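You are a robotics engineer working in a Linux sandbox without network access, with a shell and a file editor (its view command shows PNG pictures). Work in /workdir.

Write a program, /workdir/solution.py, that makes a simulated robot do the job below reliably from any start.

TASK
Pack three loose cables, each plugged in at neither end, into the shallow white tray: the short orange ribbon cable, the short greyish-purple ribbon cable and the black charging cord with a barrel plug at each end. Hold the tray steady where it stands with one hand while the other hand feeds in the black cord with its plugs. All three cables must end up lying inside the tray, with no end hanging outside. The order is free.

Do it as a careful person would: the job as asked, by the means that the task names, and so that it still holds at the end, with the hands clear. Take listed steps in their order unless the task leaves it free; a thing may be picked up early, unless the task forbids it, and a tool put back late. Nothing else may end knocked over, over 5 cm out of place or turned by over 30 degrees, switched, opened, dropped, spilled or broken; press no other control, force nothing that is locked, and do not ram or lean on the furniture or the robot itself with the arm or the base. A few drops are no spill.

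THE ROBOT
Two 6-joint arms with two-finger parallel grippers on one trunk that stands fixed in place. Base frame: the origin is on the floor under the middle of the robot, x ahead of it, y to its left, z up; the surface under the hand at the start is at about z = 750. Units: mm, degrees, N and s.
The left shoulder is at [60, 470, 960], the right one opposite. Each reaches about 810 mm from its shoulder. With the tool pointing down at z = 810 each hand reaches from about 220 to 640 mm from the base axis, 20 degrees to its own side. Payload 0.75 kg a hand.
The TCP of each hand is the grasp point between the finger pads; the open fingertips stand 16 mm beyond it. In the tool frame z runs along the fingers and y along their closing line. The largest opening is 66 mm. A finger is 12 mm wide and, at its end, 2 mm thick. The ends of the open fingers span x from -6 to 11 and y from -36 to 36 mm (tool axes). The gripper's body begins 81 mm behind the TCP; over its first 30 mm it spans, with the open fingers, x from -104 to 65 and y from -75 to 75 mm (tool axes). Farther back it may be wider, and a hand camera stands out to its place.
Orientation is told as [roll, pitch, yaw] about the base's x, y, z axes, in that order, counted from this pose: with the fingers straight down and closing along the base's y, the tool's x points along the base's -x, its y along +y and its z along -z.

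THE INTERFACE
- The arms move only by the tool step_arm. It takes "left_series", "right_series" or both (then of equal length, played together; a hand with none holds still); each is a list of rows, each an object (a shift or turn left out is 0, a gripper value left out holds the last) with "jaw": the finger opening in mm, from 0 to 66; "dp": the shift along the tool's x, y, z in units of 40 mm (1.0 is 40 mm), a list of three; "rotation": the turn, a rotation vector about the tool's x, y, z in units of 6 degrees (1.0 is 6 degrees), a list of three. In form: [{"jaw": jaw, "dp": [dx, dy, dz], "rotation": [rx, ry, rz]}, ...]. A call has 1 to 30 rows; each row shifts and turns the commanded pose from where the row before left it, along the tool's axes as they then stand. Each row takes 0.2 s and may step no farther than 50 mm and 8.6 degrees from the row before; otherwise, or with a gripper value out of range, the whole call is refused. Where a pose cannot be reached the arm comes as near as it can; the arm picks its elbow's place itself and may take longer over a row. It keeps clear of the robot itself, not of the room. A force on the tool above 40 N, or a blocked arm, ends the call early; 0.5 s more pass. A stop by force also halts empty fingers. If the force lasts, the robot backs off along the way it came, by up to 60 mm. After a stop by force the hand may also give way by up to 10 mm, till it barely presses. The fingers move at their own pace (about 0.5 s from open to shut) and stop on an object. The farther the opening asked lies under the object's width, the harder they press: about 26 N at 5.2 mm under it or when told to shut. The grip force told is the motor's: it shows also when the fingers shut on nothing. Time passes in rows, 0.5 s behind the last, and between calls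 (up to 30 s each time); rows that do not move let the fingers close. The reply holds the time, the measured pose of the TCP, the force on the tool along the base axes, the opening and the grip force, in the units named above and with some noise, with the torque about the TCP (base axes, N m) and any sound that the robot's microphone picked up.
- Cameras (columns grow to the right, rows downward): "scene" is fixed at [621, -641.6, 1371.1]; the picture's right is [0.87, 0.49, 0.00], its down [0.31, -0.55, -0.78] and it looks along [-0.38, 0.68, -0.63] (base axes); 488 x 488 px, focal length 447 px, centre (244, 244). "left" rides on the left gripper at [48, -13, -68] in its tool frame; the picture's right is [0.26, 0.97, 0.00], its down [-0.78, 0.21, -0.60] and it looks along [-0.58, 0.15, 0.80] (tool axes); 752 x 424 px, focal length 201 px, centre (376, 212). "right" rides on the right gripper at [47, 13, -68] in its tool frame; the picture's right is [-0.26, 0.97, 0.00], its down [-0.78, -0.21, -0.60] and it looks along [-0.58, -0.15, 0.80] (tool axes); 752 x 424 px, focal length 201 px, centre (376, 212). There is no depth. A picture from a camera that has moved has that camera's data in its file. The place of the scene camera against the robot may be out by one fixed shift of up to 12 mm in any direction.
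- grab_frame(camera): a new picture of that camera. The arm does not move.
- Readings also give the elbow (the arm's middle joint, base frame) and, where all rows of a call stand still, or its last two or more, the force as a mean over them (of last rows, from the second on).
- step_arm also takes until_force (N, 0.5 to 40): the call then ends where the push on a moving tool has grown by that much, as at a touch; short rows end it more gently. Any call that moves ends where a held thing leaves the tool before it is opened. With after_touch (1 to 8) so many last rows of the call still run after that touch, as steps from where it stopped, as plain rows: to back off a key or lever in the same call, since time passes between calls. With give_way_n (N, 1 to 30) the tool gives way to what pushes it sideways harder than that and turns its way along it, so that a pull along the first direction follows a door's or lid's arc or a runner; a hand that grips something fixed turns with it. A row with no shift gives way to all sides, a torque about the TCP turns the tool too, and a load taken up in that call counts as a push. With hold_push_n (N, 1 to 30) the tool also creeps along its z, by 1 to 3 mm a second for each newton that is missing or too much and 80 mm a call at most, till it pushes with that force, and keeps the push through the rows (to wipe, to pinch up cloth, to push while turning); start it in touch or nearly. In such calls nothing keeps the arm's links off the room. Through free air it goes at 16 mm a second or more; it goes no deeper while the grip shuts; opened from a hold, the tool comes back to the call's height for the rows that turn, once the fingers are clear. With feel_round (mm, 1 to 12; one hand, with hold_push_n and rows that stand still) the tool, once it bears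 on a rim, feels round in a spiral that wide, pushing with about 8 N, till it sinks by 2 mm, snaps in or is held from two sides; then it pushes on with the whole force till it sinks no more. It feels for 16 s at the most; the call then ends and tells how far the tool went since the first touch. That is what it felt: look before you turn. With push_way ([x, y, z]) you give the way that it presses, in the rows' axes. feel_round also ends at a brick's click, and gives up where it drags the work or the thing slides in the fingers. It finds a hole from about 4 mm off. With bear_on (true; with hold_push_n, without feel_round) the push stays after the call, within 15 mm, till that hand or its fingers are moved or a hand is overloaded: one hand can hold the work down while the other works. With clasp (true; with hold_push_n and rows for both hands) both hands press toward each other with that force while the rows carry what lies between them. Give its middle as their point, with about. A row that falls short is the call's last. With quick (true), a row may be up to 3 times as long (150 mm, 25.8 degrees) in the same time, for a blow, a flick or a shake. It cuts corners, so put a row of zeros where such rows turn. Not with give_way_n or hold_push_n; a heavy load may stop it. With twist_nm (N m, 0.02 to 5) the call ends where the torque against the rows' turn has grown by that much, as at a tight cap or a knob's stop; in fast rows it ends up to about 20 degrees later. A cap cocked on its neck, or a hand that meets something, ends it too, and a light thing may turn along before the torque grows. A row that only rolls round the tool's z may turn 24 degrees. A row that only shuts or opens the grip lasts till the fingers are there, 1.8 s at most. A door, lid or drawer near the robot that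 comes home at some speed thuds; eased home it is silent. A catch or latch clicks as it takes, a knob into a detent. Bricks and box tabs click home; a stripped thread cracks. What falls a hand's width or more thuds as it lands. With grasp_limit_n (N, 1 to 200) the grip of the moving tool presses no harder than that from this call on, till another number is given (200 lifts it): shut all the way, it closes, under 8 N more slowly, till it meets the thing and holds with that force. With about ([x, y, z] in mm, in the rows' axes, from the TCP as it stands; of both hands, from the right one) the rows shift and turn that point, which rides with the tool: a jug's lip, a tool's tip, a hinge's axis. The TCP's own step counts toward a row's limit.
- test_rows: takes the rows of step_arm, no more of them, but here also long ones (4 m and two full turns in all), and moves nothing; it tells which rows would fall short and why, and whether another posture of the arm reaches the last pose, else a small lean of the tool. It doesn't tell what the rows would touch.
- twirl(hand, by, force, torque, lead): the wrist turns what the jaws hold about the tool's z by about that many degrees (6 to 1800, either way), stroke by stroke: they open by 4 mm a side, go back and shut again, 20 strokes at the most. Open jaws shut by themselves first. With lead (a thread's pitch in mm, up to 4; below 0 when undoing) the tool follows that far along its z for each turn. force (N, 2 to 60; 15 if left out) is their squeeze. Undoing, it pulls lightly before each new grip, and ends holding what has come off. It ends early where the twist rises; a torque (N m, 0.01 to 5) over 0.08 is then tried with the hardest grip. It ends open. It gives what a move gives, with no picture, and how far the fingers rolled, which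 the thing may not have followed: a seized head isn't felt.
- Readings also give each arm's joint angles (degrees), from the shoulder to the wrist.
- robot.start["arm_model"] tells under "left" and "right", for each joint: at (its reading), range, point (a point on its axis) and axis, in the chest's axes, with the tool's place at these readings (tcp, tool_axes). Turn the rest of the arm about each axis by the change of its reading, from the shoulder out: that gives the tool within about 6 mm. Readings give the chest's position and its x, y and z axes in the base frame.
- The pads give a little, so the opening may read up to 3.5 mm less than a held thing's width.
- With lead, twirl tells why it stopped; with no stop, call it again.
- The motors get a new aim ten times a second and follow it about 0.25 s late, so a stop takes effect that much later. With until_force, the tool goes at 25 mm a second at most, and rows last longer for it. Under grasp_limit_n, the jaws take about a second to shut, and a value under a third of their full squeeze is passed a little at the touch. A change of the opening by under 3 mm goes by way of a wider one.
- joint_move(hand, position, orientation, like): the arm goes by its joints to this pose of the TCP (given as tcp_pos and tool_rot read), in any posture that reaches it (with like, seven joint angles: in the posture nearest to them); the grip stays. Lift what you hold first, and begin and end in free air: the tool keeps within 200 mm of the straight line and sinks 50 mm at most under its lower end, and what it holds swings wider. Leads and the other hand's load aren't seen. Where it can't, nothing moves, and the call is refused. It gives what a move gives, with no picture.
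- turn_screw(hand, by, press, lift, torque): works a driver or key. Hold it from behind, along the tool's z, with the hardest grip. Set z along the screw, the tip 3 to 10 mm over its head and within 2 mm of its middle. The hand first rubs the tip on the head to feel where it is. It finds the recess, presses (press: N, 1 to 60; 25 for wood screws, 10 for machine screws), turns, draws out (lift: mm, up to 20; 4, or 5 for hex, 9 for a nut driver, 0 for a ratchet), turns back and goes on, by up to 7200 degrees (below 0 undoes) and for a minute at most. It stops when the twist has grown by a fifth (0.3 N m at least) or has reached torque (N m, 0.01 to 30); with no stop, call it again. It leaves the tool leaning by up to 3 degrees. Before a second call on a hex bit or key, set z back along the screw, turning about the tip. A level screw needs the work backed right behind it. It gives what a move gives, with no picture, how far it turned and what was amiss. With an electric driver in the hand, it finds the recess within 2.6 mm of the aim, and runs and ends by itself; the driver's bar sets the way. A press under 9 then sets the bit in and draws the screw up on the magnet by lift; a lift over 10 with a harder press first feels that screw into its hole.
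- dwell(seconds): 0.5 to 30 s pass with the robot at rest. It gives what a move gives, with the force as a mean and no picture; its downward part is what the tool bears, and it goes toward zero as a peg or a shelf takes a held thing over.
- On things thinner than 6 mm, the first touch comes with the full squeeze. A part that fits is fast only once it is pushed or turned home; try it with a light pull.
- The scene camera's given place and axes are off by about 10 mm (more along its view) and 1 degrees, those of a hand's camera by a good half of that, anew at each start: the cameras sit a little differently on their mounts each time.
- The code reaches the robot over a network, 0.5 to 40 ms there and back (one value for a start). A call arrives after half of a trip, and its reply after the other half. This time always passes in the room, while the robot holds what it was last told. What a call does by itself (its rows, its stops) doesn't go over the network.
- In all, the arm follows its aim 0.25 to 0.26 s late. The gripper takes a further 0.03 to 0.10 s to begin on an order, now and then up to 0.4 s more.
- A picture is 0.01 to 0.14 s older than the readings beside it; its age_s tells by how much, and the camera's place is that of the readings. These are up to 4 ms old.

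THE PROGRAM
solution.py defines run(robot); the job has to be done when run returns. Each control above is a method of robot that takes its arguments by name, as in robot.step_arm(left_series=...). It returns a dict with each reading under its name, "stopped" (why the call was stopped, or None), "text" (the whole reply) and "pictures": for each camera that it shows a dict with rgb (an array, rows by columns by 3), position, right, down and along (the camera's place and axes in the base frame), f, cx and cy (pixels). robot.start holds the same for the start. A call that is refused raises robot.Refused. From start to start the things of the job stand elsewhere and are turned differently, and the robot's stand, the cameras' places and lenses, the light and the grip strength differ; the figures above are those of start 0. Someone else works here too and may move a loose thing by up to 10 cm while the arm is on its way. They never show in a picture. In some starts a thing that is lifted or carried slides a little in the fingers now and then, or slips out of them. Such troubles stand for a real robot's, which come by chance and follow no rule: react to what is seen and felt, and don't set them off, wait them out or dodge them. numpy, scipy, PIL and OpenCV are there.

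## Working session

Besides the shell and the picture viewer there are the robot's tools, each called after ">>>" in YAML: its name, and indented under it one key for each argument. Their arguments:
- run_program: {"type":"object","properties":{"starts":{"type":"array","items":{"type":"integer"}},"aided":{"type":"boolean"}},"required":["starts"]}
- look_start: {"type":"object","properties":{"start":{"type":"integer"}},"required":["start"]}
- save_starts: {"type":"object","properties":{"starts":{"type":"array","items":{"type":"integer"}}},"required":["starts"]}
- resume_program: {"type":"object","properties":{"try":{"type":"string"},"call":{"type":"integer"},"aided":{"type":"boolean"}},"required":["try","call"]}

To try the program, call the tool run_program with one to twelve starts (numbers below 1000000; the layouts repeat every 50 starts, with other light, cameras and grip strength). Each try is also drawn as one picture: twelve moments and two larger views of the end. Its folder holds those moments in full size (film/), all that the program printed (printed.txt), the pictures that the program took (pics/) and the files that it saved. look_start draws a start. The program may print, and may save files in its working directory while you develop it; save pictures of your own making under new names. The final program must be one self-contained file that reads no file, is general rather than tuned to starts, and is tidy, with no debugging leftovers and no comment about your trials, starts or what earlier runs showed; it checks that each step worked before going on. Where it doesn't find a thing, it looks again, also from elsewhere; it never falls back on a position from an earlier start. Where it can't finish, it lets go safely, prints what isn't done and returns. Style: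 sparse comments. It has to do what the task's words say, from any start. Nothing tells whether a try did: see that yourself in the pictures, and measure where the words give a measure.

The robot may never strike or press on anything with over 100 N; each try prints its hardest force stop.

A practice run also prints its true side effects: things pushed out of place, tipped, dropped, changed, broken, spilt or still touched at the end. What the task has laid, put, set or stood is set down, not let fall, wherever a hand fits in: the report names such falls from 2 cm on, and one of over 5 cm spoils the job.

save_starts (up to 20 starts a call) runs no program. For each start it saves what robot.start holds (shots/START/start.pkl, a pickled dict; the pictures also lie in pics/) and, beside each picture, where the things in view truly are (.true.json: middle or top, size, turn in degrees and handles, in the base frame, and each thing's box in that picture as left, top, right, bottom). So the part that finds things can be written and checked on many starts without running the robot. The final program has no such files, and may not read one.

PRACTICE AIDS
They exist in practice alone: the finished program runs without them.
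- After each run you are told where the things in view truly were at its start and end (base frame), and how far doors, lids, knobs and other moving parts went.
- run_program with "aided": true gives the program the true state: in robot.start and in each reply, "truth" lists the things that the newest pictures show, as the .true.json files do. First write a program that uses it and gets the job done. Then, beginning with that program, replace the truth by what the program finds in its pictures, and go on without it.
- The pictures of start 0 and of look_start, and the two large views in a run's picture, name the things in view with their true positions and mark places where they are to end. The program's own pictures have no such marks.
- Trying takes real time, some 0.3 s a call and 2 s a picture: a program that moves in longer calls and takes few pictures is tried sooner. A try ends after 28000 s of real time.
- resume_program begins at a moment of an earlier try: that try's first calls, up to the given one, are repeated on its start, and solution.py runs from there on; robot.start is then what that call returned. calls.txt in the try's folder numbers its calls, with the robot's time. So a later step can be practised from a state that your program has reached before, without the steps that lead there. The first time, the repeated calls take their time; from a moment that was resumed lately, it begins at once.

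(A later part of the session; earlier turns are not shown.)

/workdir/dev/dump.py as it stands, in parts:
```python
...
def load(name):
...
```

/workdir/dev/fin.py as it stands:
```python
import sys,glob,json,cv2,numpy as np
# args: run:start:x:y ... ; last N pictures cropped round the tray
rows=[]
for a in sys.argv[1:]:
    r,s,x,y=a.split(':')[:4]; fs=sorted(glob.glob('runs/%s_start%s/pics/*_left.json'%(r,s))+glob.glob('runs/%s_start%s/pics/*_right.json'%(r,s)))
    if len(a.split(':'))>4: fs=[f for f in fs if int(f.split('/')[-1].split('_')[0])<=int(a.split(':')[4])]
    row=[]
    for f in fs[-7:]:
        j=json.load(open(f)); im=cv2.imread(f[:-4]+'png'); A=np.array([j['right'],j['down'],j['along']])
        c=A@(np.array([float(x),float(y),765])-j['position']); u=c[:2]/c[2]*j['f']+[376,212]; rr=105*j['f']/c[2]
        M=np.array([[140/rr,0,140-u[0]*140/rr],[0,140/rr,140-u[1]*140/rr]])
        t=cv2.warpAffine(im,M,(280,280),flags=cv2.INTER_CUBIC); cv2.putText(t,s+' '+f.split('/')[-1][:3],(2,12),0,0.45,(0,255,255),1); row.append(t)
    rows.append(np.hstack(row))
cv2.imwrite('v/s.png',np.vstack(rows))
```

>>> run_program:
  starts: [35,36,37,38,39,40,41,42,43,44]

```text
start 35: the program ran to its end; ended at 775 s after 334 calls; force stops 0; side effects: none; picture: runs/030_start35/film.png
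truly, at the start (base frame, mm): rainbow jumper ribbon middle [343.0, -5.0, 754.0]; cube tray middle [393.0, 150.0, 760.0], turned -92.0 degrees; purple jumper ribbon middle [369.0, 387.0, 754.0]; barrel plug middle [420.0, -189.0, 753.0], turned 56.0 degrees; barrel plug middle [285.0, -221.0, 753.0], turned 50.0 degrees; white ribbon connector middle [496.0, 234.0, 753.0], turned -85.0 degrees; white jumper ribbon middle [498.0, 309.0, 771.0]; purple ribbon connector middle [353.0, 357.0, 754.0], turned -89.0 degrees; rainbow ribbon connector middle [360.0, -29.0, 753.0], turned -89.0 degrees; rainbow ribbon plug middle [360.0, 23.0, 751.0], turned -168.0 degrees; navy ribbon plug middle [503.0, 361.0, 768.0], turned -89.0 degrees; violet ribbon plug middle [510.0, 356.0, 768.0], turned -89.0 degrees; purple ribbon plug middle [352.0, 413.0, 754.0], turned 180.0 degrees; short capacitor middle [542.0, 353.0, 768.0], turned -89.0 degrees; wired breadboard middle [541.0, 338.0, 756.0], turned -89.0 degrees; medium capacitor middle [552.0, 361.0, 769.0], turned -89.0 degrees
truly, at the end (base frame, mm): rainbow jumper ribbon middle [386.0, 165.0, 758.0]; cube tray middle [389.0, 150.0, 760.0], turned -94.0 degrees; purple jumper ribbon middle [370.0, 102.0, 759.0]; barrel plug middle [375.0, 161.0, 763.0], turned 12.0 degrees; barrel plug middle [364.0, 115.0, 759.0], turned 147.0 degrees; navy ribbon plug middle [503.0, 361.0, 768.0], turned -89.0 degrees; white jumper ribbon middle [498.0, 309.0, 771.0]; white ribbon plug middle [521.0, 359.0, 768.0], turned -89.0 degrees; short capacitor middle [542.0, 353.0, 768.0], turned -89.0 degrees; grey jumper wire middle [564.0, 378.0, 792.0]; medium capacitor middle [552.0, 361.0, 769.0], turned -89.0 degrees; wired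 breadboard middle [541.0, 338.0, 756.0], turned -89.0 degrees; controller board middle [546.0, 392.0, 760.0], turned 91.0 degrees; navy jumper ribbon middle [580.0, 359.0, 792.0]; white ribbon connector middle [496.0, 234.0, 753.0], turned -85.0 degrees; rainbow ribbon connector middle [414.0, 171.0, 757.0], turned 47.0 degrees
truly, parts that move: laptop down key slides from 0 (shut) to 1 (open) mm: -0 at the start, -0 to -0 on the way, -0 at the end; number pad zero key slides from 0 (shut) to 1 (open) mm: -0 at the start, -0 to -0 on the way, -0 at the end; number pad delete key slides from 0 (shut) to 1 (open) mm: -0 at the start, -0 to -0 on the way, -0 at the end; laptop right key slides from 0 (shut) to 1 (open) mm: -0 at the start, -0 to -0 on the way, -0 at the end; laptop left key slides from 0 (shut) to 1 (open) mm: -0 at the start, -0 to -0 on the way, -0 at the end
Setback: the fingers have missed their grip
All three cables lie in the tray.

start 36: the program ran to its end; ended at 820 s after 341 calls; force stops 0; side effects: none; picture: runs/030_start36/film.png
truly, at the start (base frame, mm): rainbow jumper ribbon middle [396.0, -65.0, 757.0]; cube tray middle [358.0, 82.0, 760.0], turned -45.0 degrees; purple jumper ribbon middle [419.0, 337.0, 754.0]; barrel plug middle [485.0, -182.0, 753.0], turned 83.0 degrees; barrel plug middle [300.0, -347.0, 753.0], turned 116.0 degrees; rainbow ribbon connector middle [410.0, -79.0, 751.0], turned -90.0 degrees; rainbow ribbon plug middle [410.0, -27.0, 751.0], turned 179.0 degrees; spare power lead middle [438.0, -341.0, 753.0]; purple ribbon connector middle [403.0, 307.0, 754.0], turned -89.0 degrees; purple ribbon plug middle [403.0, 363.0, 754.0], turned 180.0 degrees; white jumper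 ribbon middle [548.0, 258.0, 771.0]
truly, at the end (base frame, mm): rainbow jumper ribbon middle [314.0, 100.0, 760.0]; cube tray middle [357.0, 83.0, 760.0], turned -45.0 degrees; purple jumper ribbon middle [383.0, 70.0, 758.0]; barrel plug middle [351.0, 37.0, 758.0], turned -126.0 degrees; barrel plug middle [355.0, 97.0, 757.0], turned -23.0 degrees; navy ribbon plug middle [553.0, 311.0, 768.0], turned -89.0 degrees; white jumper ribbon middle [548.0, 258.0, 771.0]; white ribbon plug middle [571.0, 309.0, 768.0], turned -89.0 degrees; rainbow ribbon plug middle [330.0, 140.0, 758.0], turned 113.0 degrees; short capacitor middle [592.0, 302.0, 768.0], turned -89.0 degrees; grey jumper wire middle [614.0, 328.0, 792.0]; controller board middle [596.0, 342.0, 760.0], turned 91.0 degrees; medium capacitor middle [602.0, 310.0, 769.0], turned -89.0 degrees; laptop down key middle [582.0, 501.0, 768.0], slid to -0.0 (shut 0.0, open 1.0); laptop right key middle [590.0, 484.0, 768.0], slid to -0.0 (shut 0.0, open 1.0); laptop left key middle [574.0, 518.0, 768.0], slid to -0.0 (shut 0.0, open 1.0)
truly, parts that move: number pad zero key slides from 0 (shut) to 1 (open) mm: -0 at the start, -0 to -0 on the way, -0 at the end; laptop right key slides from 0 (shut) to 1 (open) mm: -0 at the start, -0 to -0 on the way, -0 at the end; number pad delete key slides from 0 (shut) to 1 (open) mm: -0 at the start, -0 to -0 on the way, -0 at the end; laptop down key slides from 0 (shut) to 1 (open) mm: -0 at the start, -0 to -0 on the way, -0 at the end; laptop left key slides from 0 (shut) to 1 (open) mm: -0 at the start, -0 to -0 on the way, -0 at the end; laptop altgr key slides from 0 (shut) to 1 (open) mm: -0 at the start, -0 to -0 on the way, -0 at the end; laptop slash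 key slides from 0 (shut) to 1 (open) mm: -0 at the start, -0 to -0 on the way, -0 at the end; laptop up key slides from 0 (shut) to 1 (open) mm: -0 at the start, -0 to -0 on the way, -0 at the end
All three cables lie in the tray.

start 37: the program ran to its end; ended at 612 s after 258 calls; force stops 0; side effects: none; picture: runs/030_start37/film.png
truly, at the start (base frame, mm): rainbow jumper ribbon middle [347.0, -15.0, 757.0]; cube tray middle [353.0, 211.0, 760.0], turned -53.0 degrees; purple jumper ribbon middle [369.0, 387.0, 754.0]; barrel plug middle [398.0, -86.0, 753.0], turned 89.0 degrees; barrel plug middle [313.0, -259.0, 754.0], turned -112.0 degrees; rainbow ribbon connector middle [360.0, -29.0, 751.0], turned -90.0 degrees; rainbow ribbon plug middle [360.0, 23.0, 751.0], turned 178.0 degrees; spare power lead middle [416.0, -208.0, 753.0]; white ribbon connector middle [496.0, 233.0, 753.0], turned -85.0 degrees; white jumper ribbon middle [498.0, 308.0, 771.0]; purple ribbon connector middle [353.0, 357.0, 754.0], turned -89.0 degrees; mini screwdriver middle [560.0, 31.0, 756.0], turned -106.0 degrees; navy ribbon plug middle [503.0, 361.0, 768.0], turned -89.0 degrees; violet ribbon plug middle [510.0, 356.0, 768.0], turned -89.0 degrees; white ribbon plug middle [521.0, 359.0, 768.0], turned -89.0 degrees; near silicone mat middle [568.0, 13.0, 752.0], turned -88.0 degrees
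truly, at the end (base frame, mm): rainbow jumper ribbon middle [319.0, 221.0, 762.0]; cube tray middle [355.0, 212.0, 760.0], turned -52.0 degrees; purple jumper ribbon middle [374.0, 180.0, 758.0]; barrel plug middle [328.0, 185.0, 757.0], turned -144.0 degrees; barrel plug middle [353.0, 216.0, 757.0], turned -17.0 degrees; rainbow ribbon plug middle [352.0, 246.0, 756.0], turned -62.0 degrees; navy ribbon plug middle [503.0, 361.0, 768.0], turned -89.0 degrees; white jumper ribbon middle [498.0, 308.0, 771.0]; violet ribbon plug middle [510.0, 356.0, 768.0], turned -89.0 degrees; spare power lead middle [359.0, 212.0, 764.0]; white ribbon plug middle [521.0, 359.0, 768.0], turned -89.0 degrees; purple ribbon plug middle [355.0, 202.0, 758.0], turned -177.0 degrees; rainbow ribbon connector middle [319.0, 201.0, 756.0], turned -132.0 degrees; short capacitor middle [542.0, 353.0, 768.0], turned -89.0 degrees; grey jumper wire middle [564.0, 378.0, 792.0]; medium capacitor middle [552.0, 360.0, 769.0], turned -89.0 degrees
truly, parts that move: number pad zero key slides from 0 (shut) to 1 (open) mm: -0 at the start, -0 to -0 on the way, -0 at the end; laptop altgr key slides from 0 (shut) to 1 (open) mm: -0 at the start, -0 to -0 on the way, -0 at the end; laptop left key slides from 0 (shut) to 1 (open) mm: -0 at the start, -0 to -0 on the way, -0 at the end; laptop down key slides from 0 (shut) to 1 (open) mm: -0 at the start, -0 to -0 on the way, -0 at the end; laptop slash key slides from 0 (shut) to 1 (open) mm: -0 at the start, -0 to -0 on the way, -0 at the end; laptop right key slides from 0 (shut) to 1 (open) mm: -0 at the start, -0 to -0 on the way, -0 at the end; laptop up key slides from 0 (shut) to 1 (open) mm: -0 at the start, -0 to -0 on the way, -0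 at the end; laptop space key slides from 0 (shut) to 1 (open) mm: -0 at the start, -0 to -0 on the way, -0 at the end
All three cables lie in the tray.

start 38: the program ran to its end; ended at 848 s after 365 calls; force stops 0; side effects: none; picture: runs/030_start38/film.png
truly, at the start (base frame, mm): rainbow jumper ribbon middle [395.0, -65.0, 757.0]; cube tray middle [320.0, 90.0, 760.0], turned -42.0 degrees; purple jumper ribbon middle [419.0, 337.0, 754.0]; barrel plug middle [467.0, -124.0, 753.0], turned -90.0 degrees; barrel plug middle [423.0, -309.0, 753.0], turned 7.0 degrees; spare power lead middle [381.0, -183.0, 753.0]; rainbow ribbon connector middle [410.0, -79.0, 751.0], turned -90.0 degrees; rainbow ribbon plug middle [410.0, -27.0, 751.0], turned 178.0 degrees; purple ribbon connector middle [403.0, 307.0, 754.0], turned -89.0 degrees; white ribbon connector middle [546.0, 183.0, 753.0], turned -85.0 degrees; white jumper ribbon middle [548.0, 258.0, 771.0]; purple ribbon plug middle [403.0, 363.0, 754.0], turned 180.0 degrees; mini screwdriver middle [610.0, -19.0, 756.0], turned -106.0 degrees; near silicone mat middle [618.0, -37.0, 752.0], turned -88.0 degrees; wired breadboard middle [591.0, 288.0, 756.0], turned -89.0 degrees; short capacitor middle [592.0, 302.0, 768.0], turned -89.0 degrees
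truly, at the end (base frame, mm): rainbow jumper ribbon middle [302.0, 98.0, 760.0]; cube tray middle [318.0, 91.0, 760.0], turned -42.0 degrees; purple jumper ribbon middle [365.0, 78.0, 758.0]; barrel plug middle [303.0, 81.0, 769.0], turned -116.0 degrees; barrel plug middle [344.0, 114.0, 757.0], turned 136.0 degrees; white jumper ribbon middle [548.0, 258.0, 771.0]; rainbow ribbon plug middle [295.0, 141.0, 758.0], turned 130.0 degrees; short capacitor middle [592.0, 302.0, 768.0], turned -89.0 degrees; grey jumper wire middle [614.0, 328.0, 792.0]; controller board middle [596.0, 342.0, 760.0], turned 91.0 degrees; medium capacitor middle [602.0, 310.0, 769.0], turned -89.0 degrees; laptop right key middle [590.0, 484.0, 768.0], slid to -0.0 (shut 0.0, open 1.0); number pad zero key middle [601.0, 463.0, 768.0], slid to -0.0 (shut 0.0, open 1.0); wired breadboard middle [591.0, 288.0, 756.0], turned -89.0 degrees; number pad delete key middle [609.0, 446.0, 768.0], slid to -0.0 (shut 0.0, open 1.0); number pad send key middle [617.0, 430.0, 768.0], slid to -0.0 (shut 0.0, open 1.0)
truly, parts that move: number pad delete key slides from 0 (shut) to 1 (open) mm: -0 at the start, -0 to -0 on the way, -0 at the end; number pad send key slides from 0 (shut) to 1 (open) mm: -0 at the start, -0 to -0 on the way, -0 at the end; laptop right key slides from 0 (shut) to 1 (open) mm: -0 at the start, -0 to -0 on the way, -0 at the end; number pad zero key slides from 0 (shut) to 1 (open) mm: -0 at the start, -0 to -0 on the way, -0 at the end; laptop down key slides from 0 (shut) to 1 (open) mm: -0 at the start, -0 to -0 on the way, -0 at the end; laptop left key slides from 0 (shut) to 1 (open) mm: -0 at the start, -0 to -0 on the way, -0 at the end; laptop altgr key slides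 from 0 (shut) to 1 (open) mm: -0 at the start, -0 to -0 on the way, -0 at the end; laptop space key slides from 0 (shut) to 1 (open) mm: -0 at the start, -0 to -0 on the way, -0 at the end
All three cables lie in the tray.

start 39: the program ran to its end; ended at 988 s after 431 calls; force stops 0; side effects: none; picture: runs/030_start39/film.png
truly, at the start (base frame, mm): rainbow jumper ribbon middle [396.0, -66.0, 756.0]; cube tray middle [326.0, 101.0, 760.0], turned 130.0 degrees; purple jumper ribbon middle [419.0, 337.0, 754.0]; barrel plug middle [456.0, -191.0, 753.0], turned -117.0 degrees; barrel plug middle [294.0, -321.0, 753.0], turned -119.0 degrees; spare power lead middle [369.0, -170.0, 753.0]; purple ribbon connector middle [403.0, 307.0, 754.0], turned -89.0 degrees; rainbow ribbon plug middle [410.0, -27.0, 751.0], turned 179.0 degrees; rainbow ribbon connector middle [410.0, -79.0, 751.0], turned -91.0 degrees; white ribbon connector middle [546.0, 183.0, 753.0], turned -85.0 degrees; white jumper ribbon middle [548.0, 258.0, 771.0]; wired breadboard middle [591.0, 288.0, 756.0], turned -89.0 degrees; grey jumper wire middle [614.0, 328.0, 792.0]; navy jumper ribbon middle [630.0, 309.0, 792.0]; green craft mat middle [622.0, 264.0, 751.0], turned -89.0 degrees; tall capacitor middle [629.0, 304.0, 774.0], turned -89.0 degrees
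truly, at the end (base frame, mm): rainbow jumper ribbon middle [291.0, 121.0, 760.0]; cube tray middle [326.0, 103.0, 760.0], turned 130.0 degrees; purple jumper ribbon middle [353.0, 79.0, 758.0]; barrel plug middle [365.0, 111.0, 757.0], turned -38.0 degrees; barrel plug middle [285.0, 126.0, 757.0], turned 159.0 degrees; white jumper ribbon middle [548.0, 258.0, 771.0]; grey jumper wire middle [614.0, 328.0, 792.0]; spare power lead middle [316.0, 121.0, 762.0]; controller board middle [596.0, 342.0, 760.0], turned 91.0 degrees; laptop down key middle [582.0, 501.0, 768.0], slid to -0.0 (shut 0.0, open 1.0); wired breadboard middle [591.0, 288.0, 756.0], turned -89.0 degrees; number pad delete key middle [609.0, 446.0, 768.0], slid to -0.0 (shut 0.0, open 1.0); number pad send key middle [617.0, 430.0, 768.0], slid to -0.0 (shut 0.0, open 1.0); rainbow ribbon connector middle [265.0, 121.0, 756.0], turned 128.0 degrees; navy jumper ribbon middle [630.0, 309.0, 792.0]; purple ribbon plug middle [334.0, 103.0, 758.0], turned -173.0 degrees
truly, parts that move: number pad delete key slides from 0 (shut) to 1 (open) mm: -0 at the start, -0 to -0 on the way, -0 at the end; number pad send key slides from 0 (shut) to 1 (open) mm: -0 at the start, -0 to -0 on the way, -0 at the end; laptop space key slides from 0 (shut) to 1 (open) mm: -0 at the start, -0 to -0 on the way, -0 at the end; laptop down key slides from 0 (shut) to 1 (open) mm: -0 at the start, -0 to -0 on the way, -0 at the end; laptop right key slides from 0 (shut) to 1 (open) mm: -0 at the start, -0 to -0 on the way, -0 at the end; laptop left key slides from 0 (shut) to 1 (open) mm: -0 at the start, -0 to -0 on the way, -0 at the end; number pad zero key slides from 0 (shut) to 1 (open) mm: -0 at the start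, -0 to -0 on the way, -0 at the end; laptop altgr key slides from 0 (shut) to 1 (open) mm: -0 at the start, -0 to -0 on the way, -0 at the end
Setback: stopped in row 4 (left hand): the held thing left the tool; the commanded pose is now the measured one
Setback: the fingers have missed their grip
All three cables lie in the tray.

start 40: the program ran to its end; ended at 1095 s after 485 calls; force stops 0; side effects: none; picture: runs/030_start40/film.png
truly, at the start (base frame, mm): rainbow jumper ribbon middle [346.0, -66.0, 756.0]; cube tray middle [294.0, 96.0, 760.0], turned 3.0 degrees; purple jumper ribbon middle [369.0, 337.0, 754.0]; barrel plug middle [430.0, -254.0, 753.0], turned 97.0 degrees; barrel plug middle [304.0, -406.0, 753.0], turned -5.0 degrees; rainbow ribbon plug middle [360.0, -27.0, 751.0], turned 179.0 degrees; rainbow ribbon connector middle [360.0, -79.0, 751.0], turned -90.0 degrees; white ribbon connector middle [496.0, 183.0, 753.0], turned -85.0 degrees; purple ribbon connector middle [353.0, 307.0, 754.0], turned -89.0 degrees; white jumper ribbon middle [498.0, 258.0, 771.0]; mini screwdriver middle [560.0, -19.0, 756.0], turned -106.0 degrees; navy ribbon plug middle [503.0, 311.0, 768.0], turned -89.0 degrees; violet ribbon plug middle [510.0, 306.0, 768.0], turned -89.0 degrees; spare power lead middle [313.0, -331.0, 753.0]; purple ribbon plug middle [353.0, 363.0, 754.0], turned 180.0 degrees; white ribbon plug middle [521.0, 309.0, 768.0], turned -89.0 degrees
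truly, at the end (base frame, mm): rainbow jumper ribbon middle [319.0, 77.0, 759.0]; cube tray middle [289.0, 97.0, 760.0], turned 3.0 degrees; purple jumper ribbon middle [256.0, 63.0, 768.0]; barrel plug middle [267.0, 54.0, 759.0], turned -151.0 degrees; barrel plug middle [344.0, 146.0, 758.0], turned -3.0 degrees; navy ribbon plug middle [503.0, 311.0, 768.0], turned -89.0 degrees; white ribbon plug middle [521.0, 309.0, 768.0], turned -89.0 degrees; white jumper ribbon middle [498.0, 258.0, 771.0]; grey jumper wire middle [564.0, 328.0, 792.0]; short capacitor middle [542.0, 303.0, 768.0], turned -89.0 degrees; controller board middle [546.0, 342.0, 760.0], turned 91.0 degrees; laptop right key middle [540.0, 484.0, 768.0], slid to -0.0 (shut 0.0, open 1.0); laptop down key middle [532.0, 501.0, 768.0], slid to -0.0 (shut 0.0, open 1.0); laptop left key middle [524.0, 518.0, 768.0], slid to -0.0 (shut 0.0, open 1.0); medium capacitor middle [552.0, 310.0, 769.0], turned -89.0 degrees; number pad zero key middle [551.0, 463.0, 768.0], slid to -0.0 (shut 0.0, open 1.0)
truly, parts that move: laptop space key slides from 0 (shut) to 1 (open) mm: -0 at the start, -0 to -0 on the way, -0 at the end; number pad delete key slides from 0 (shut) to 1 (open) mm: -0 at the start, -0 to -0 on the way, -0 at the end; laptop right key slides from 0 (shut) to 1 (open) mm: -0 at the start, -0 to -0 on the way, -0 at the end; laptop altgr key slides from 0 (shut) to 1 (open) mm: -0 at the start, -0 to -0 on the way, -0 at the end; laptop left key slides from 0 (shut) to 1 (open) mm: -0 at the start, -0 to -0 on the way, -0 at the end; laptop comma key slides from 0 (shut) to 1 (open) mm: -0 at the start, -0 to -0 on the way, -0 at the end; laptop dot key slides from 0 (shut) to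 1 (open) mm: -0 at the start, -0 to -0 on the way, -0 at the end; laptop down key slides from 0 (shut) to 1 (open) mm: -0 at the start, -0 to -0 on the way, -0 at the end
Setback: the fingers have missed their grip
Setback: stopped in row 13 (left hand): the held thing left the tool; the commanded pose is now the measured one
All three cables lie in the tray.

start 41: the program ran to its end; ended at 1248 s after 568 calls; force stops 0; side effects: none; picture: runs/030_start41/film.png
truly, at the start (base frame, mm): rainbow jumper ribbon middle [434.0, -50.0, 754.0]; cube tray middle [381.0, 91.0, 760.0], turned 80.0 degrees; purple jumper ribbon middle [419.0, 337.0, 754.0]; barrel plug middle [455.0, -146.0, 753.0], turned -69.0 degrees; barrel plug middle [394.0, -258.0, 753.0], turned -119.0 degrees; spare power lead middle [384.0, -119.0, 753.0]; rainbow ribbon connector middle [411.0, -80.0, 752.0], turned -88.0 degrees; rainbow ribbon plug middle [410.0, -27.0, 752.0], turned -180.0 degrees; purple ribbon connector middle [403.0, 307.0, 754.0], turned -89.0 degrees; white ribbon connector middle [546.0, 183.0, 753.0], turned -85.0 degrees; white jumper ribbon middle [548.0, 258.0, 771.0]; mini screwdriver middle [610.0, -19.0, 756.0], turned -106.0 degrees; near silicone mat middle [618.0, -37.0, 752.0], turned -88.0 degrees; small blue cube middle [650.0, -39.0, 772.0], turned -113.0 degrees; wired breadboard middle [591.0, 288.0, 756.0], turned -89.0 degrees; medium capacitor middle [602.0, 310.0, 769.0], turned -89.0 degrees
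truly, at the end (base frame, mm): rainbow jumper ribbon middle [376.0, 48.0, 756.0]; cube tray middle [373.0, 88.0, 760.0], turned 80.0 degrees; purple jumper ribbon middle [351.0, 117.0, 758.0]; barrel plug middle [407.0, 55.0, 759.0], turned -74.0 degrees; barrel plug middle [382.0, 110.0, 759.0], turned 63.0 degrees; navy ribbon plug middle [553.0, 311.0, 768.0], turned -89.0 degrees; violet ribbon plug middle [560.0, 306.0, 768.0], turned -89.0 degrees; white jumper ribbon middle [548.0, 258.0, 771.0]; white ribbon plug middle [571.0, 309.0, 768.0], turned -89.0 degrees; short capacitor middle [592.0, 302.0, 768.0], turned -89.0 degrees; grey jumper wire middle [614.0, 328.0, 792.0]; controller board middle [596.0, 342.0, 760.0], turned 91.0 degrees; laptop down key middle [582.0, 501.0, 768.0], slid to -0.0 (shut 0.0, open 1.0); laptop left key middle [574.0, 518.0, 768.0], slid to -0.0 (shut 0.0, open 1.0); laptop right key middle [590.0, 484.0, 768.0], slid to -0.0 (shut 0.0, open 1.0); medium capacitor middle [602.0, 310.0, 769.0], turned -89.0 degrees
truly, parts that move: number pad zero key slides from 0 (shut) to 1 (open) mm: -0 at the start, -0 to -0 on the way, -0 at the end; number pad delete key slides from 0 (shut) to 1 (open) mm: -0 at the start, -0 to -0 on the way, -0 at the end; laptop right key slides from 0 (shut) to 1 (open) mm: -0 at the start, -0 to -0 on the way, -0 at the end; laptop down key slides from 0 (shut) to 1 (open) mm: -0 at the start, -0 to -0 on the way, -0 at the end; laptop left key slides from 0 (shut) to 1 (open) mm: -0 at the start, -0 to -0 on the way, -0 at the end; laptop altgr key slides from 0 (shut) to 1 (open) mm: -0 at the start, -0 to -0 on the way, -0 at the end; laptop fn key slides from 0 (shut) to 1 (open) mm: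 -0 at the start, -0 to -0 on the way, -0 at the end; laptop ctrl key slides from 0 (shut) to 1 (open) mm: -0 at the start, -0 to -0 on the way, -0 at the end
Setback: the fingers have missed their grip
Setback: the fingers have missed their grip
All three cables lie in the tray.

start 42: the program ran to its end; ended at 1003 s after 439 calls; force stops 0; side effects: none; picture: runs/030_start42/film.png
truly, at the start (base frame, mm): rainbow jumper ribbon middle [359.0, -17.0, 759.0]; cube tray middle [330.0, 162.0, 760.0], turned 124.0 degrees; purple jumper ribbon middle [369.0, 387.0, 754.0]; barrel plug middle [412.0, -107.0, 753.0], turned -14.0 degrees; barrel plug middle [378.0, -171.0, 753.0], turned -47.0 degrees; spare power lead middle [307.0, -85.0, 753.0]; rainbow ribbon connector middle [360.0, -29.0, 751.0], turned -90.0 degrees; rainbow ribbon plug middle [360.0, 23.0, 751.0], turned 73.0 degrees; white jumper ribbon middle [498.0, 309.0, 771.0]; white ribbon connector middle [496.0, 234.0, 753.0], turned -85.0 degrees; purple ribbon connector middle [353.0, 357.0, 754.0], turned -89.0 degrees; short capacitor middle [542.0, 353.0, 768.0], turned -89.0 degrees; purple ribbon plug middle [352.0, 413.0, 754.0], turned 180.0 degrees; wired breadboard middle [541.0, 338.0, 756.0], turned -89.0 degrees; grey jumper wire middle [564.0, 378.0, 792.0]; navy jumper ribbon middle [580.0, 359.0, 792.0]
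truly, at the end (base frame, mm): rainbow jumper ribbon middle [385.0, 136.0, 765.0]; cube tray middle [337.0, 166.0, 760.0], turned 121.0 degrees; purple jumper ribbon middle [340.0, 116.0, 760.0]; barrel plug middle [384.0, 155.0, 757.0], turned -53.0 degrees; barrel plug middle [356.0, 168.0, 757.0], turned 124.0 degrees; navy ribbon plug middle [503.0, 361.0, 768.0], turned -89.0 degrees; white jumper ribbon middle [498.0, 309.0, 771.0]; violet ribbon plug middle [510.0, 356.0, 768.0], turned -89.0 degrees; white ribbon plug middle [521.0, 359.0, 768.0], turned -89.0 degrees; short capacitor middle [542.0, 353.0, 768.0], turned -89.0 degrees; load resistor middle [542.0, 361.0, 768.0], turned -89.0 degrees; grey jumper wire middle [564.0, 378.0, 792.0]; medium capacitor middle [552.0, 361.0, 769.0], turned -89.0 degrees; wired breadboard middle [541.0, 338.0, 756.0], turned -89.0 degrees; spare power lead middle [345.0, 168.0, 763.0]; controller board middle [546.0, 392.0, 760.0], turned 91.0 degrees
truly, parts that move: laptop down key slides from 0 (shut) to 1 (open) mm: -0 at the start, -0 to -0 on the way, -0 at the end; laptop left key slides from 0 (shut) to 1 (open) mm: -0 at the start, -0 to -0 on the way, -0 at the end; laptop right key slides from 0 (shut) to 1 (open) mm: -0 at the start, -0 to -0 on the way, -0 at the end; laptop altgr key slides from 0 (shut) to 1 (open) mm: -0 at the start, -0 to -0 on the way, -0 at the end; number pad zero key slides from 0 (shut) to 1 (open) mm: -0 at the start, -0 to -0 on the way, -0 at the end; number pad delete key slides from 0 (shut) to 1 (open) mm: -0 at the start, -0 to -0 on the way, -0 at the end; laptop up key slides from 0 (shut) to 1 (open) mm: -0 at the start, -0 to -0 on the way, -0 at the end; laptop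 slash key slides from 0 (shut) to 1 (open) mm: -0 at the start, -0 to -0 on the way, -0 at the end
Setback: stopped in row 5 (left hand): the held thing left the tool; the commanded pose is now the measured one
All three cables lie in the tray.

start 43: the program ran to its end; ended at 769 s after 322 calls; force stops 0; side effects: none; picture: runs/030_start43/film.png
truly, at the start (base frame, mm): rainbow jumper ribbon middle [396.0, -66.0, 756.0]; cube tray middle [316.0, 82.0, 760.0], turned -60.0 degrees; purple jumper ribbon middle [419.0, 337.0, 754.0]; barrel plug middle [427.0, -235.0, 753.0], turned 35.0 degrees; barrel plug middle [318.0, -319.0, 753.0], turned 50.0 degrees; rainbow ribbon connector middle [410.0, -79.0, 751.0], turned -90.0 degrees; spare power lead middle [330.0, -361.0, 754.0]; rainbow ribbon plug middle [410.0, -27.0, 751.0], turned 179.0 degrees; mini screwdriver middle [610.0, -19.0, 756.0], turned -106.0 degrees; near silicone mat middle [618.0, -37.0, 752.0], turned -88.0 degrees; small blue cube middle [650.0, -39.0, 772.0], turned -113.0 degrees; white ribbon connector middle [546.0, 183.0, 753.0], turned -85.0 degrees; white jumper ribbon middle [548.0, 258.0, 771.0]
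truly, at the end (base frame, mm): rainbow jumper ribbon middle [274.0, 122.0, 761.0]; cube tray middle [317.0, 89.0, 760.0], turned -60.0 degrees; purple jumper ribbon middle [314.0, 48.0, 758.0]; barrel plug middle [295.0, 84.0, 757.0], turned 150.0 degrees; barrel plug middle [318.0, 79.0, 759.0], turned -58.0 degrees; navy ribbon plug middle [553.0, 311.0, 768.0], turned -89.0 degrees; rainbow ribbon plug middle [303.0, 159.0, 760.0], turned 84.0 degrees; violet ribbon plug middle [560.0, 306.0, 768.0], turned -89.0 degrees; white jumper ribbon middle [548.0, 258.0, 771.0]; white ribbon plug middle [571.0, 309.0, 768.0], turned -89.0 degrees; load resistor middle [592.0, 311.0, 768.0], turned -89.0 degrees; short capacitor middle [592.0, 302.0, 768.0], turned -89.0 degrees; grey jumper wire middle [614.0, 328.0, 792.0]; controller board middle [596.0, 342.0, 760.0], turned 91.0 degrees; medium capacitor middle [602.0, 310.0, 769.0], turned -89.0 degrees; rainbow ribbon connector middle [252.0, 122.0, 764.0], turned -138.0 degrees
truly, parts that move: number pad zero key slides from 0 (shut) to 1 (open) mm: -0 at the start, -0 to -0 on the way, -0 at the end; number pad delete key slides from 0 (shut) to 1 (open) mm: -0 at the start, -0 to -0 on the way, -0 at the end; laptop up key slides from 0 (shut) to 1 (open) mm: -0 at the start, -0 to -0 on the way, -0 at the end; laptop space key slides from 0 (shut) to 1 (open) mm: -0 at the start, -0 to -0 on the way, -0 at the end; laptop altgr key slides from 0 (shut) to 1 (open) mm: -0 at the start, -0 to -0 on the way, -0 at the end; laptop left key slides from 0 (shut) to 1 (open) mm: -0 at the start, -0 to -0 on the way, -0 at the end; laptop m key slides from 0 (shut) to 1 (open) mm: -0 at the start, -0 to -0 on the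 way, -0 at the end; laptop n key slides from 0 (shut) to 1 (open) mm: -0 at the start, -0 to -0 on the way, -0 at the end
All three cables lie in the tray.

start 44: the program ran to its end; ended at 934 s after 409 calls; force stops 0; side effects: none; picture: runs/030_start44/film.png
truly, at the start (base frame, mm): rainbow jumper ribbon middle [346.0, -16.0, 756.0]; cube tray middle [316.0, 182.0, 760.0], turned 100.0 degrees; purple jumper ribbon middle [369.0, 387.0, 754.0]; barrel plug middle [451.0, -39.0, 753.0], turned -63.0 degrees; barrel plug middle [255.0, -209.0, 753.0], turned 143.0 degrees; rainbow ribbon connector middle [360.0, -29.0, 751.0], turned -91.0 degrees; spare power lead middle [356.0, -121.0, 753.0]; rainbow ribbon plug middle [360.0, 23.0, 751.0], turned 171.0 degrees; purple ribbon connector middle [353.0, 357.0, 754.0], turned -89.0 degrees; white jumper ribbon middle [498.0, 308.0, 771.0]; white ribbon connector middle [496.0, 233.0, 753.0], turned -85.0 degrees; navy ribbon plug middle [503.0, 361.0, 768.0], turned -89.0 degrees; purple ribbon plug middle [353.0, 413.0, 754.0], turned 180.0 degrees; short capacitor middle [542.0, 353.0, 768.0], turned -89.0 degrees; wired breadboard middle [541.0, 338.0, 756.0], turned -89.0 degrees; grey jumper wire middle [564.0, 378.0, 792.0]
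truly, at the end (base frame, mm): rainbow jumper ribbon middle [333.0, 167.0, 759.0]; cube tray middle [311.0, 181.0, 760.0], turned 101.0 degrees; purple jumper ribbon middle [307.0, 134.0, 760.0]; barrel plug middle [280.0, 191.0, 757.0], turned 164.0 degrees; barrel plug middle [328.0, 161.0, 760.0], turned -132.0 degrees; navy ribbon plug middle [503.0, 361.0, 768.0], turned -89.0 degrees; white jumper ribbon middle [498.0, 308.0, 771.0]; violet ribbon plug middle [510.0, 356.0, 768.0], turned -89.0 degrees; white ribbon plug middle [521.0, 359.0, 768.0], turned -89.0 degrees; rainbow ribbon plug middle [303.0, 206.0, 756.0], turned -162.0 degrees; spare power lead middle [329.0, 190.0, 765.0]; load resistor middle [542.0, 361.0, 768.0], turned -89.0 degrees; short capacitor middle [542.0, 353.0, 768.0], turned -89.0 degrees; grey jumper wire middle [564.0, 378.0, 792.0]; medium capacitor middle [552.0, 360.0, 769.0], turned -89.0 degrees; wired breadboard middle [541.0, 338.0, 756.0], turned -89.0 degrees
truly, parts that move: number pad send key slides from 0 (shut) to 1 (open) mm: -0 at the start, -0 to -0 on the way, -0 at the end; laptop left key slides from 0 (shut) to 1 (open) mm: -0 at the start, -0 to -0 on the way, -0 at the end; laptop altgr key slides from 0 (shut) to 1 (open) mm: -0 at the start, -0 to -0 on the way, -0 at the end; laptop down key slides from 0 (shut) to 1 (open) mm: -0 at the start, -0 to -0 on the way, -0 at the end; laptop right key slides from 0 (shut) to 1 (open) mm: -0 at the start, -0 to -0 on the way, -0 at the end; laptop ctrl key slides from 0 (shut) to 1 (open) mm: -0 at the start, -0 to -0 on the way, -0 at the end; laptop fn key slides from 0 (shut) to 1 (open) mm: -0 at the start, -0 to -0 on the way, -0 at the end; laptop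 alt key slides from 0 (shut) to 1 (open) mm: -0 at the start, -0 to -0 on the way, -0 at the end
Setback: the fingers have missed their grip
All three cables lie in the tray.
```

```bash
cd /workdir; python3 dev/fin.py 030:35:389:150 030:36:357:83 030:37:355:212 030:38:318:91 030:39:326:103; cp v/s.png v/s1.png; python3 dev/fin.py 030:40:289:97 030:41:373:88 030:42:337:166 030:43:317:89 030:44:311:181; cp v/s.png v/s2.png
```

```text
(no output)
```

View /workdir/v/s1.png

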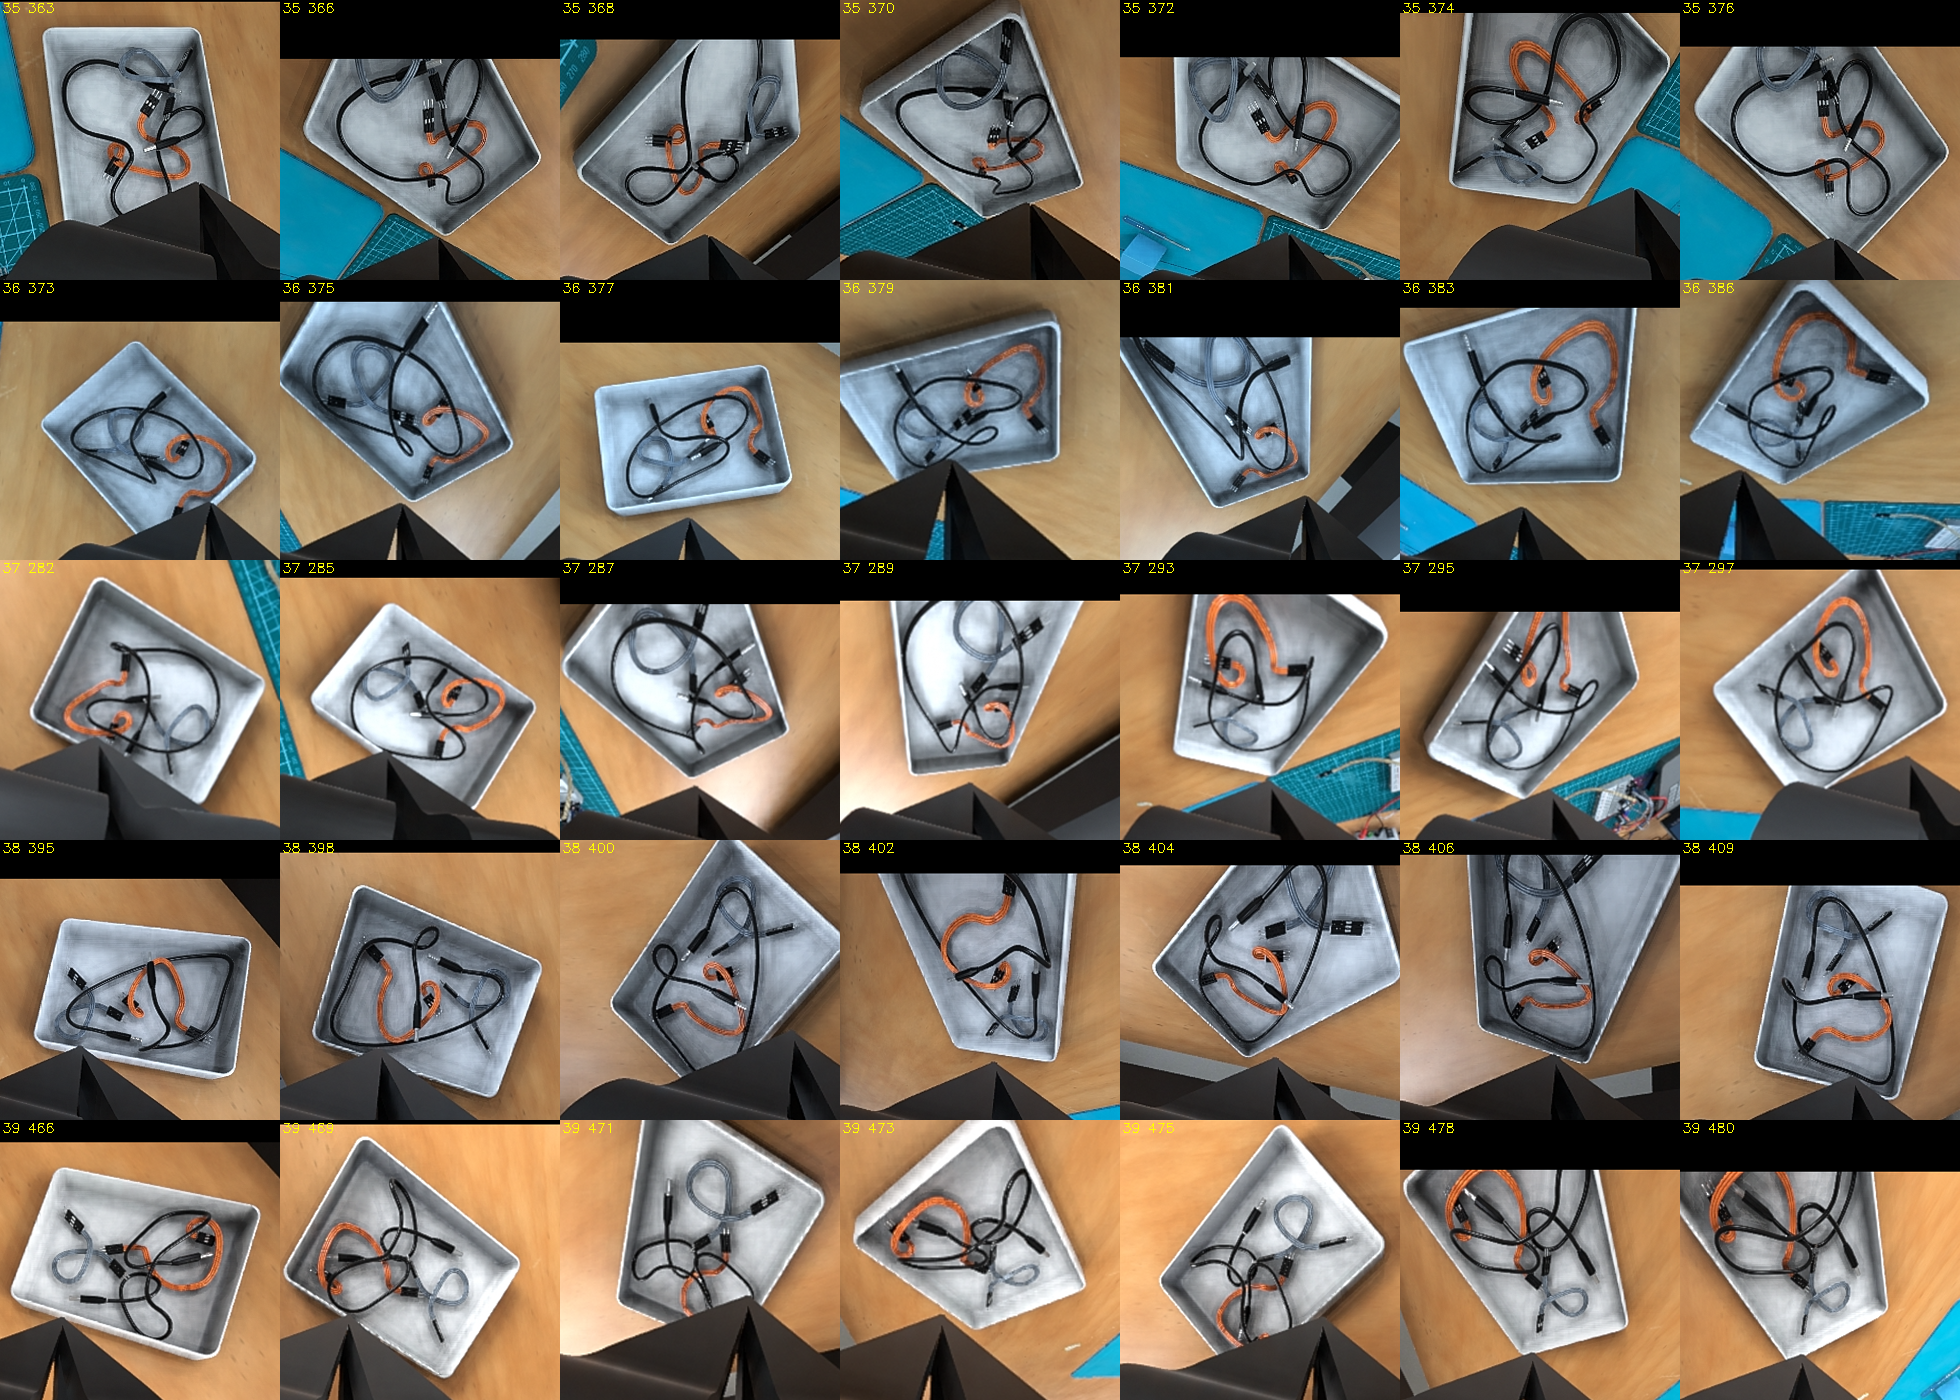

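View /workdir/v/s2.png

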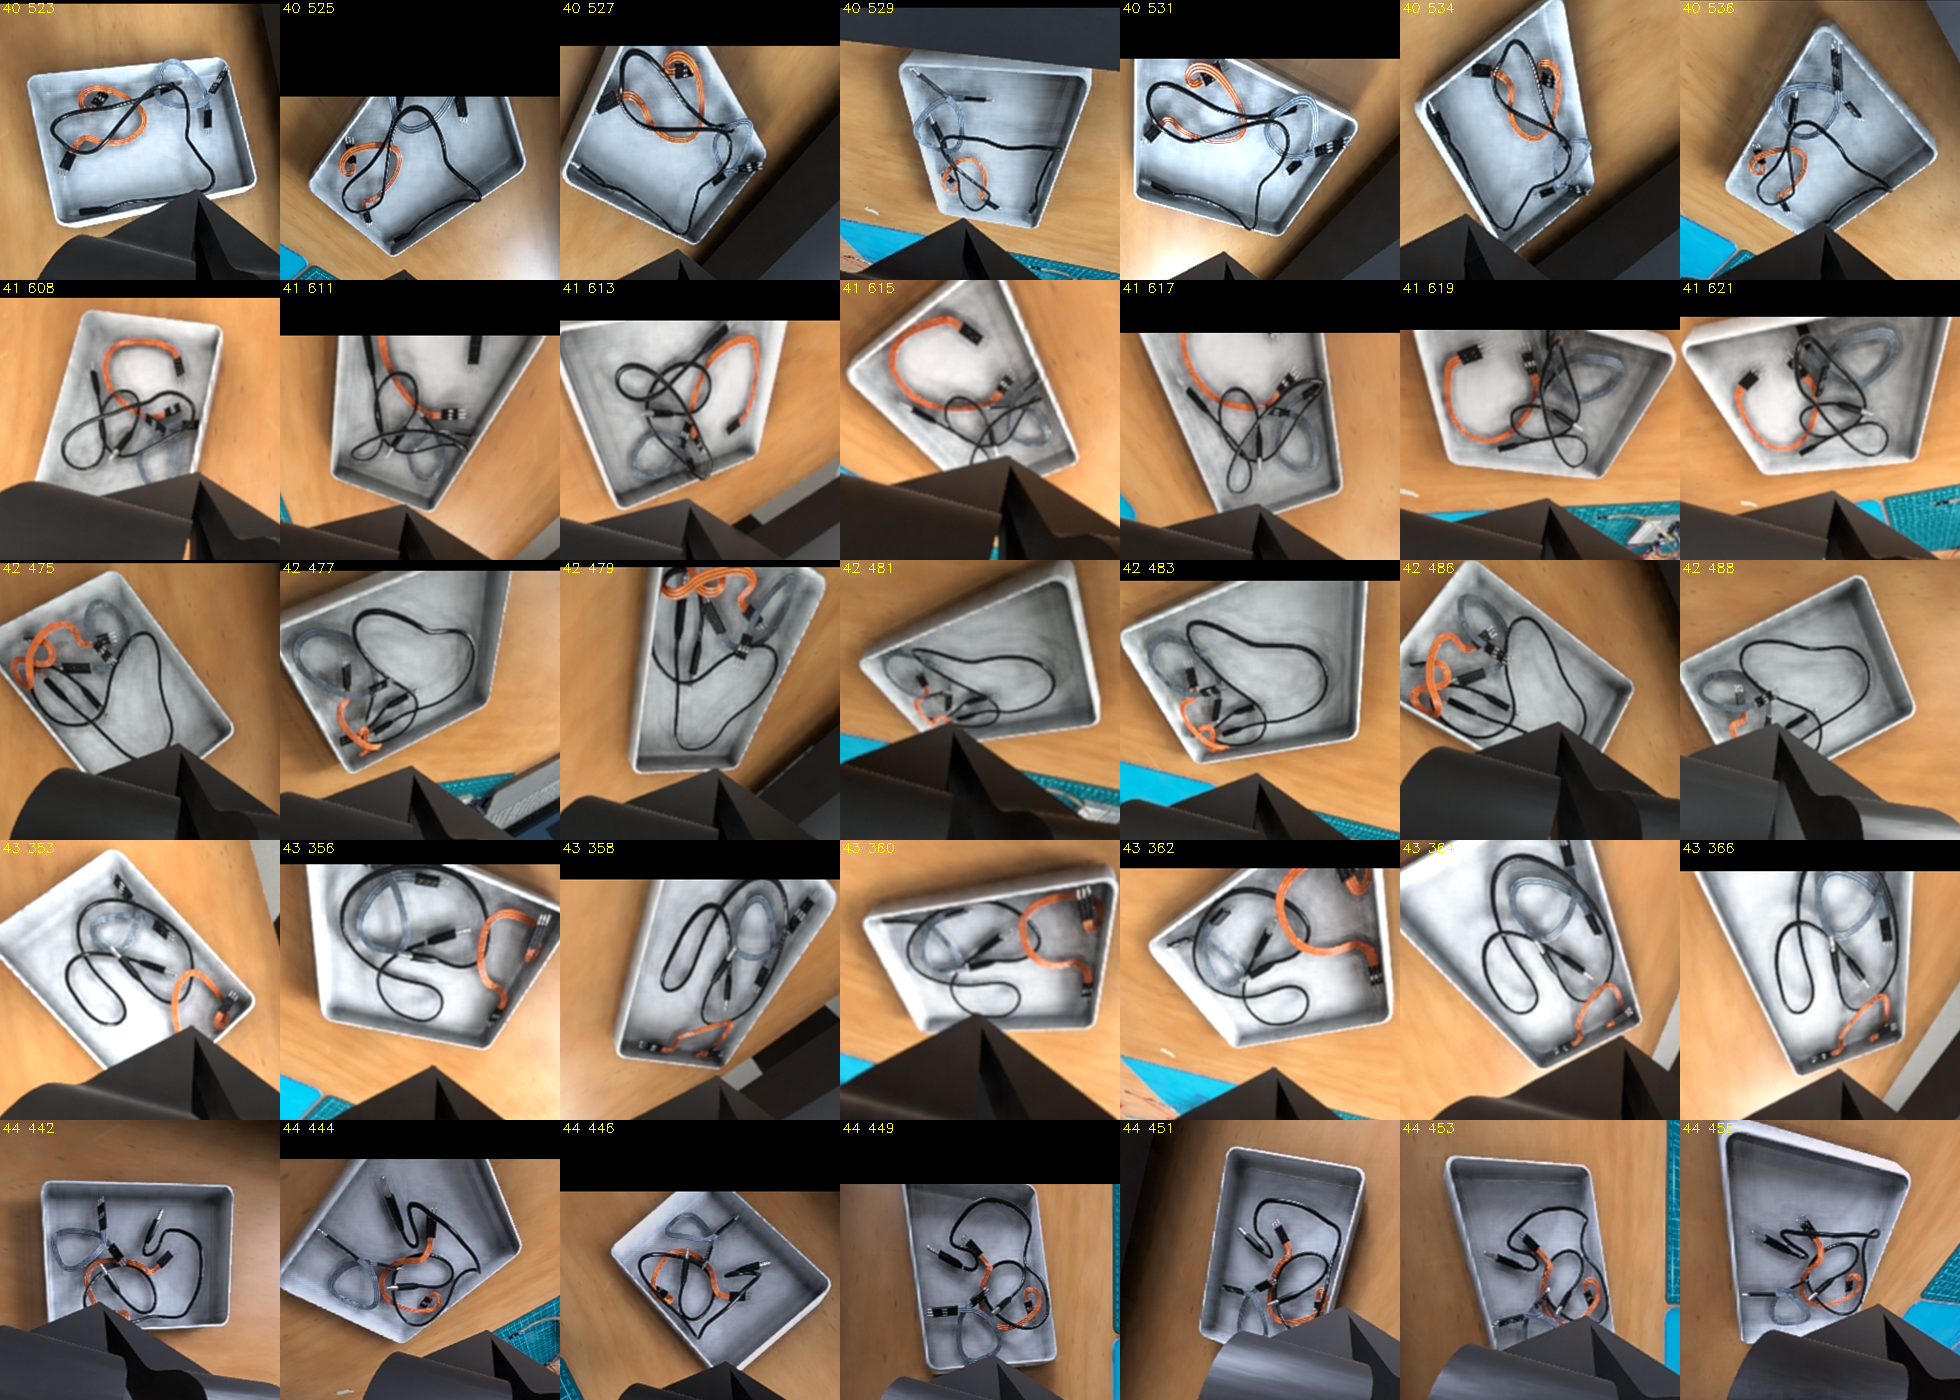

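```bash
cd /workdir; python3 - <<'E'
import glob,json,cv2,numpy as np
fs=sorted(glob.glob('runs/030_start40/pics/*_left.json'))[-7:]
row=[]
for f in fs:
    j=json.load(open(f)); im=cv2.imread(f[:-4]+'png'); A=np.array([j['right'],j['down'],j['along']])
    c=A@(np.array([250,62,768])-j['position']); u=c[:2]/c[2]*j['f']+[376,212]; rr=55*j['f']/c[2]
    M=np.array([[200/rr,0,200-u[0]*200/rr],[0,200/rr,200-u[1]*200/rr]])
    row.append(cv2.warpAffine(im,M,(400,400),flags=cv2.INTER_CUBIC))
row.append(row[0]*0)
cv2.imwrite('v/s.png',np.vstack([np.hstack(row[:4]),np.hstack(row[4:])]))
E
ls runs/030_start40 runs/030_start40/film
```

```text
runs/030_start40:
calls.txt
film
film.png
pics
printed.txt
solution.py

runs/030_start40/film:
00_0s.png
01_37s.png
02_89s.png
03_129s.png
04_188s.png
05_244s.png
06_340s.png
07_440s.png
08_618s.png
09_855s.png
10_964s.png
11_1095s.png
```

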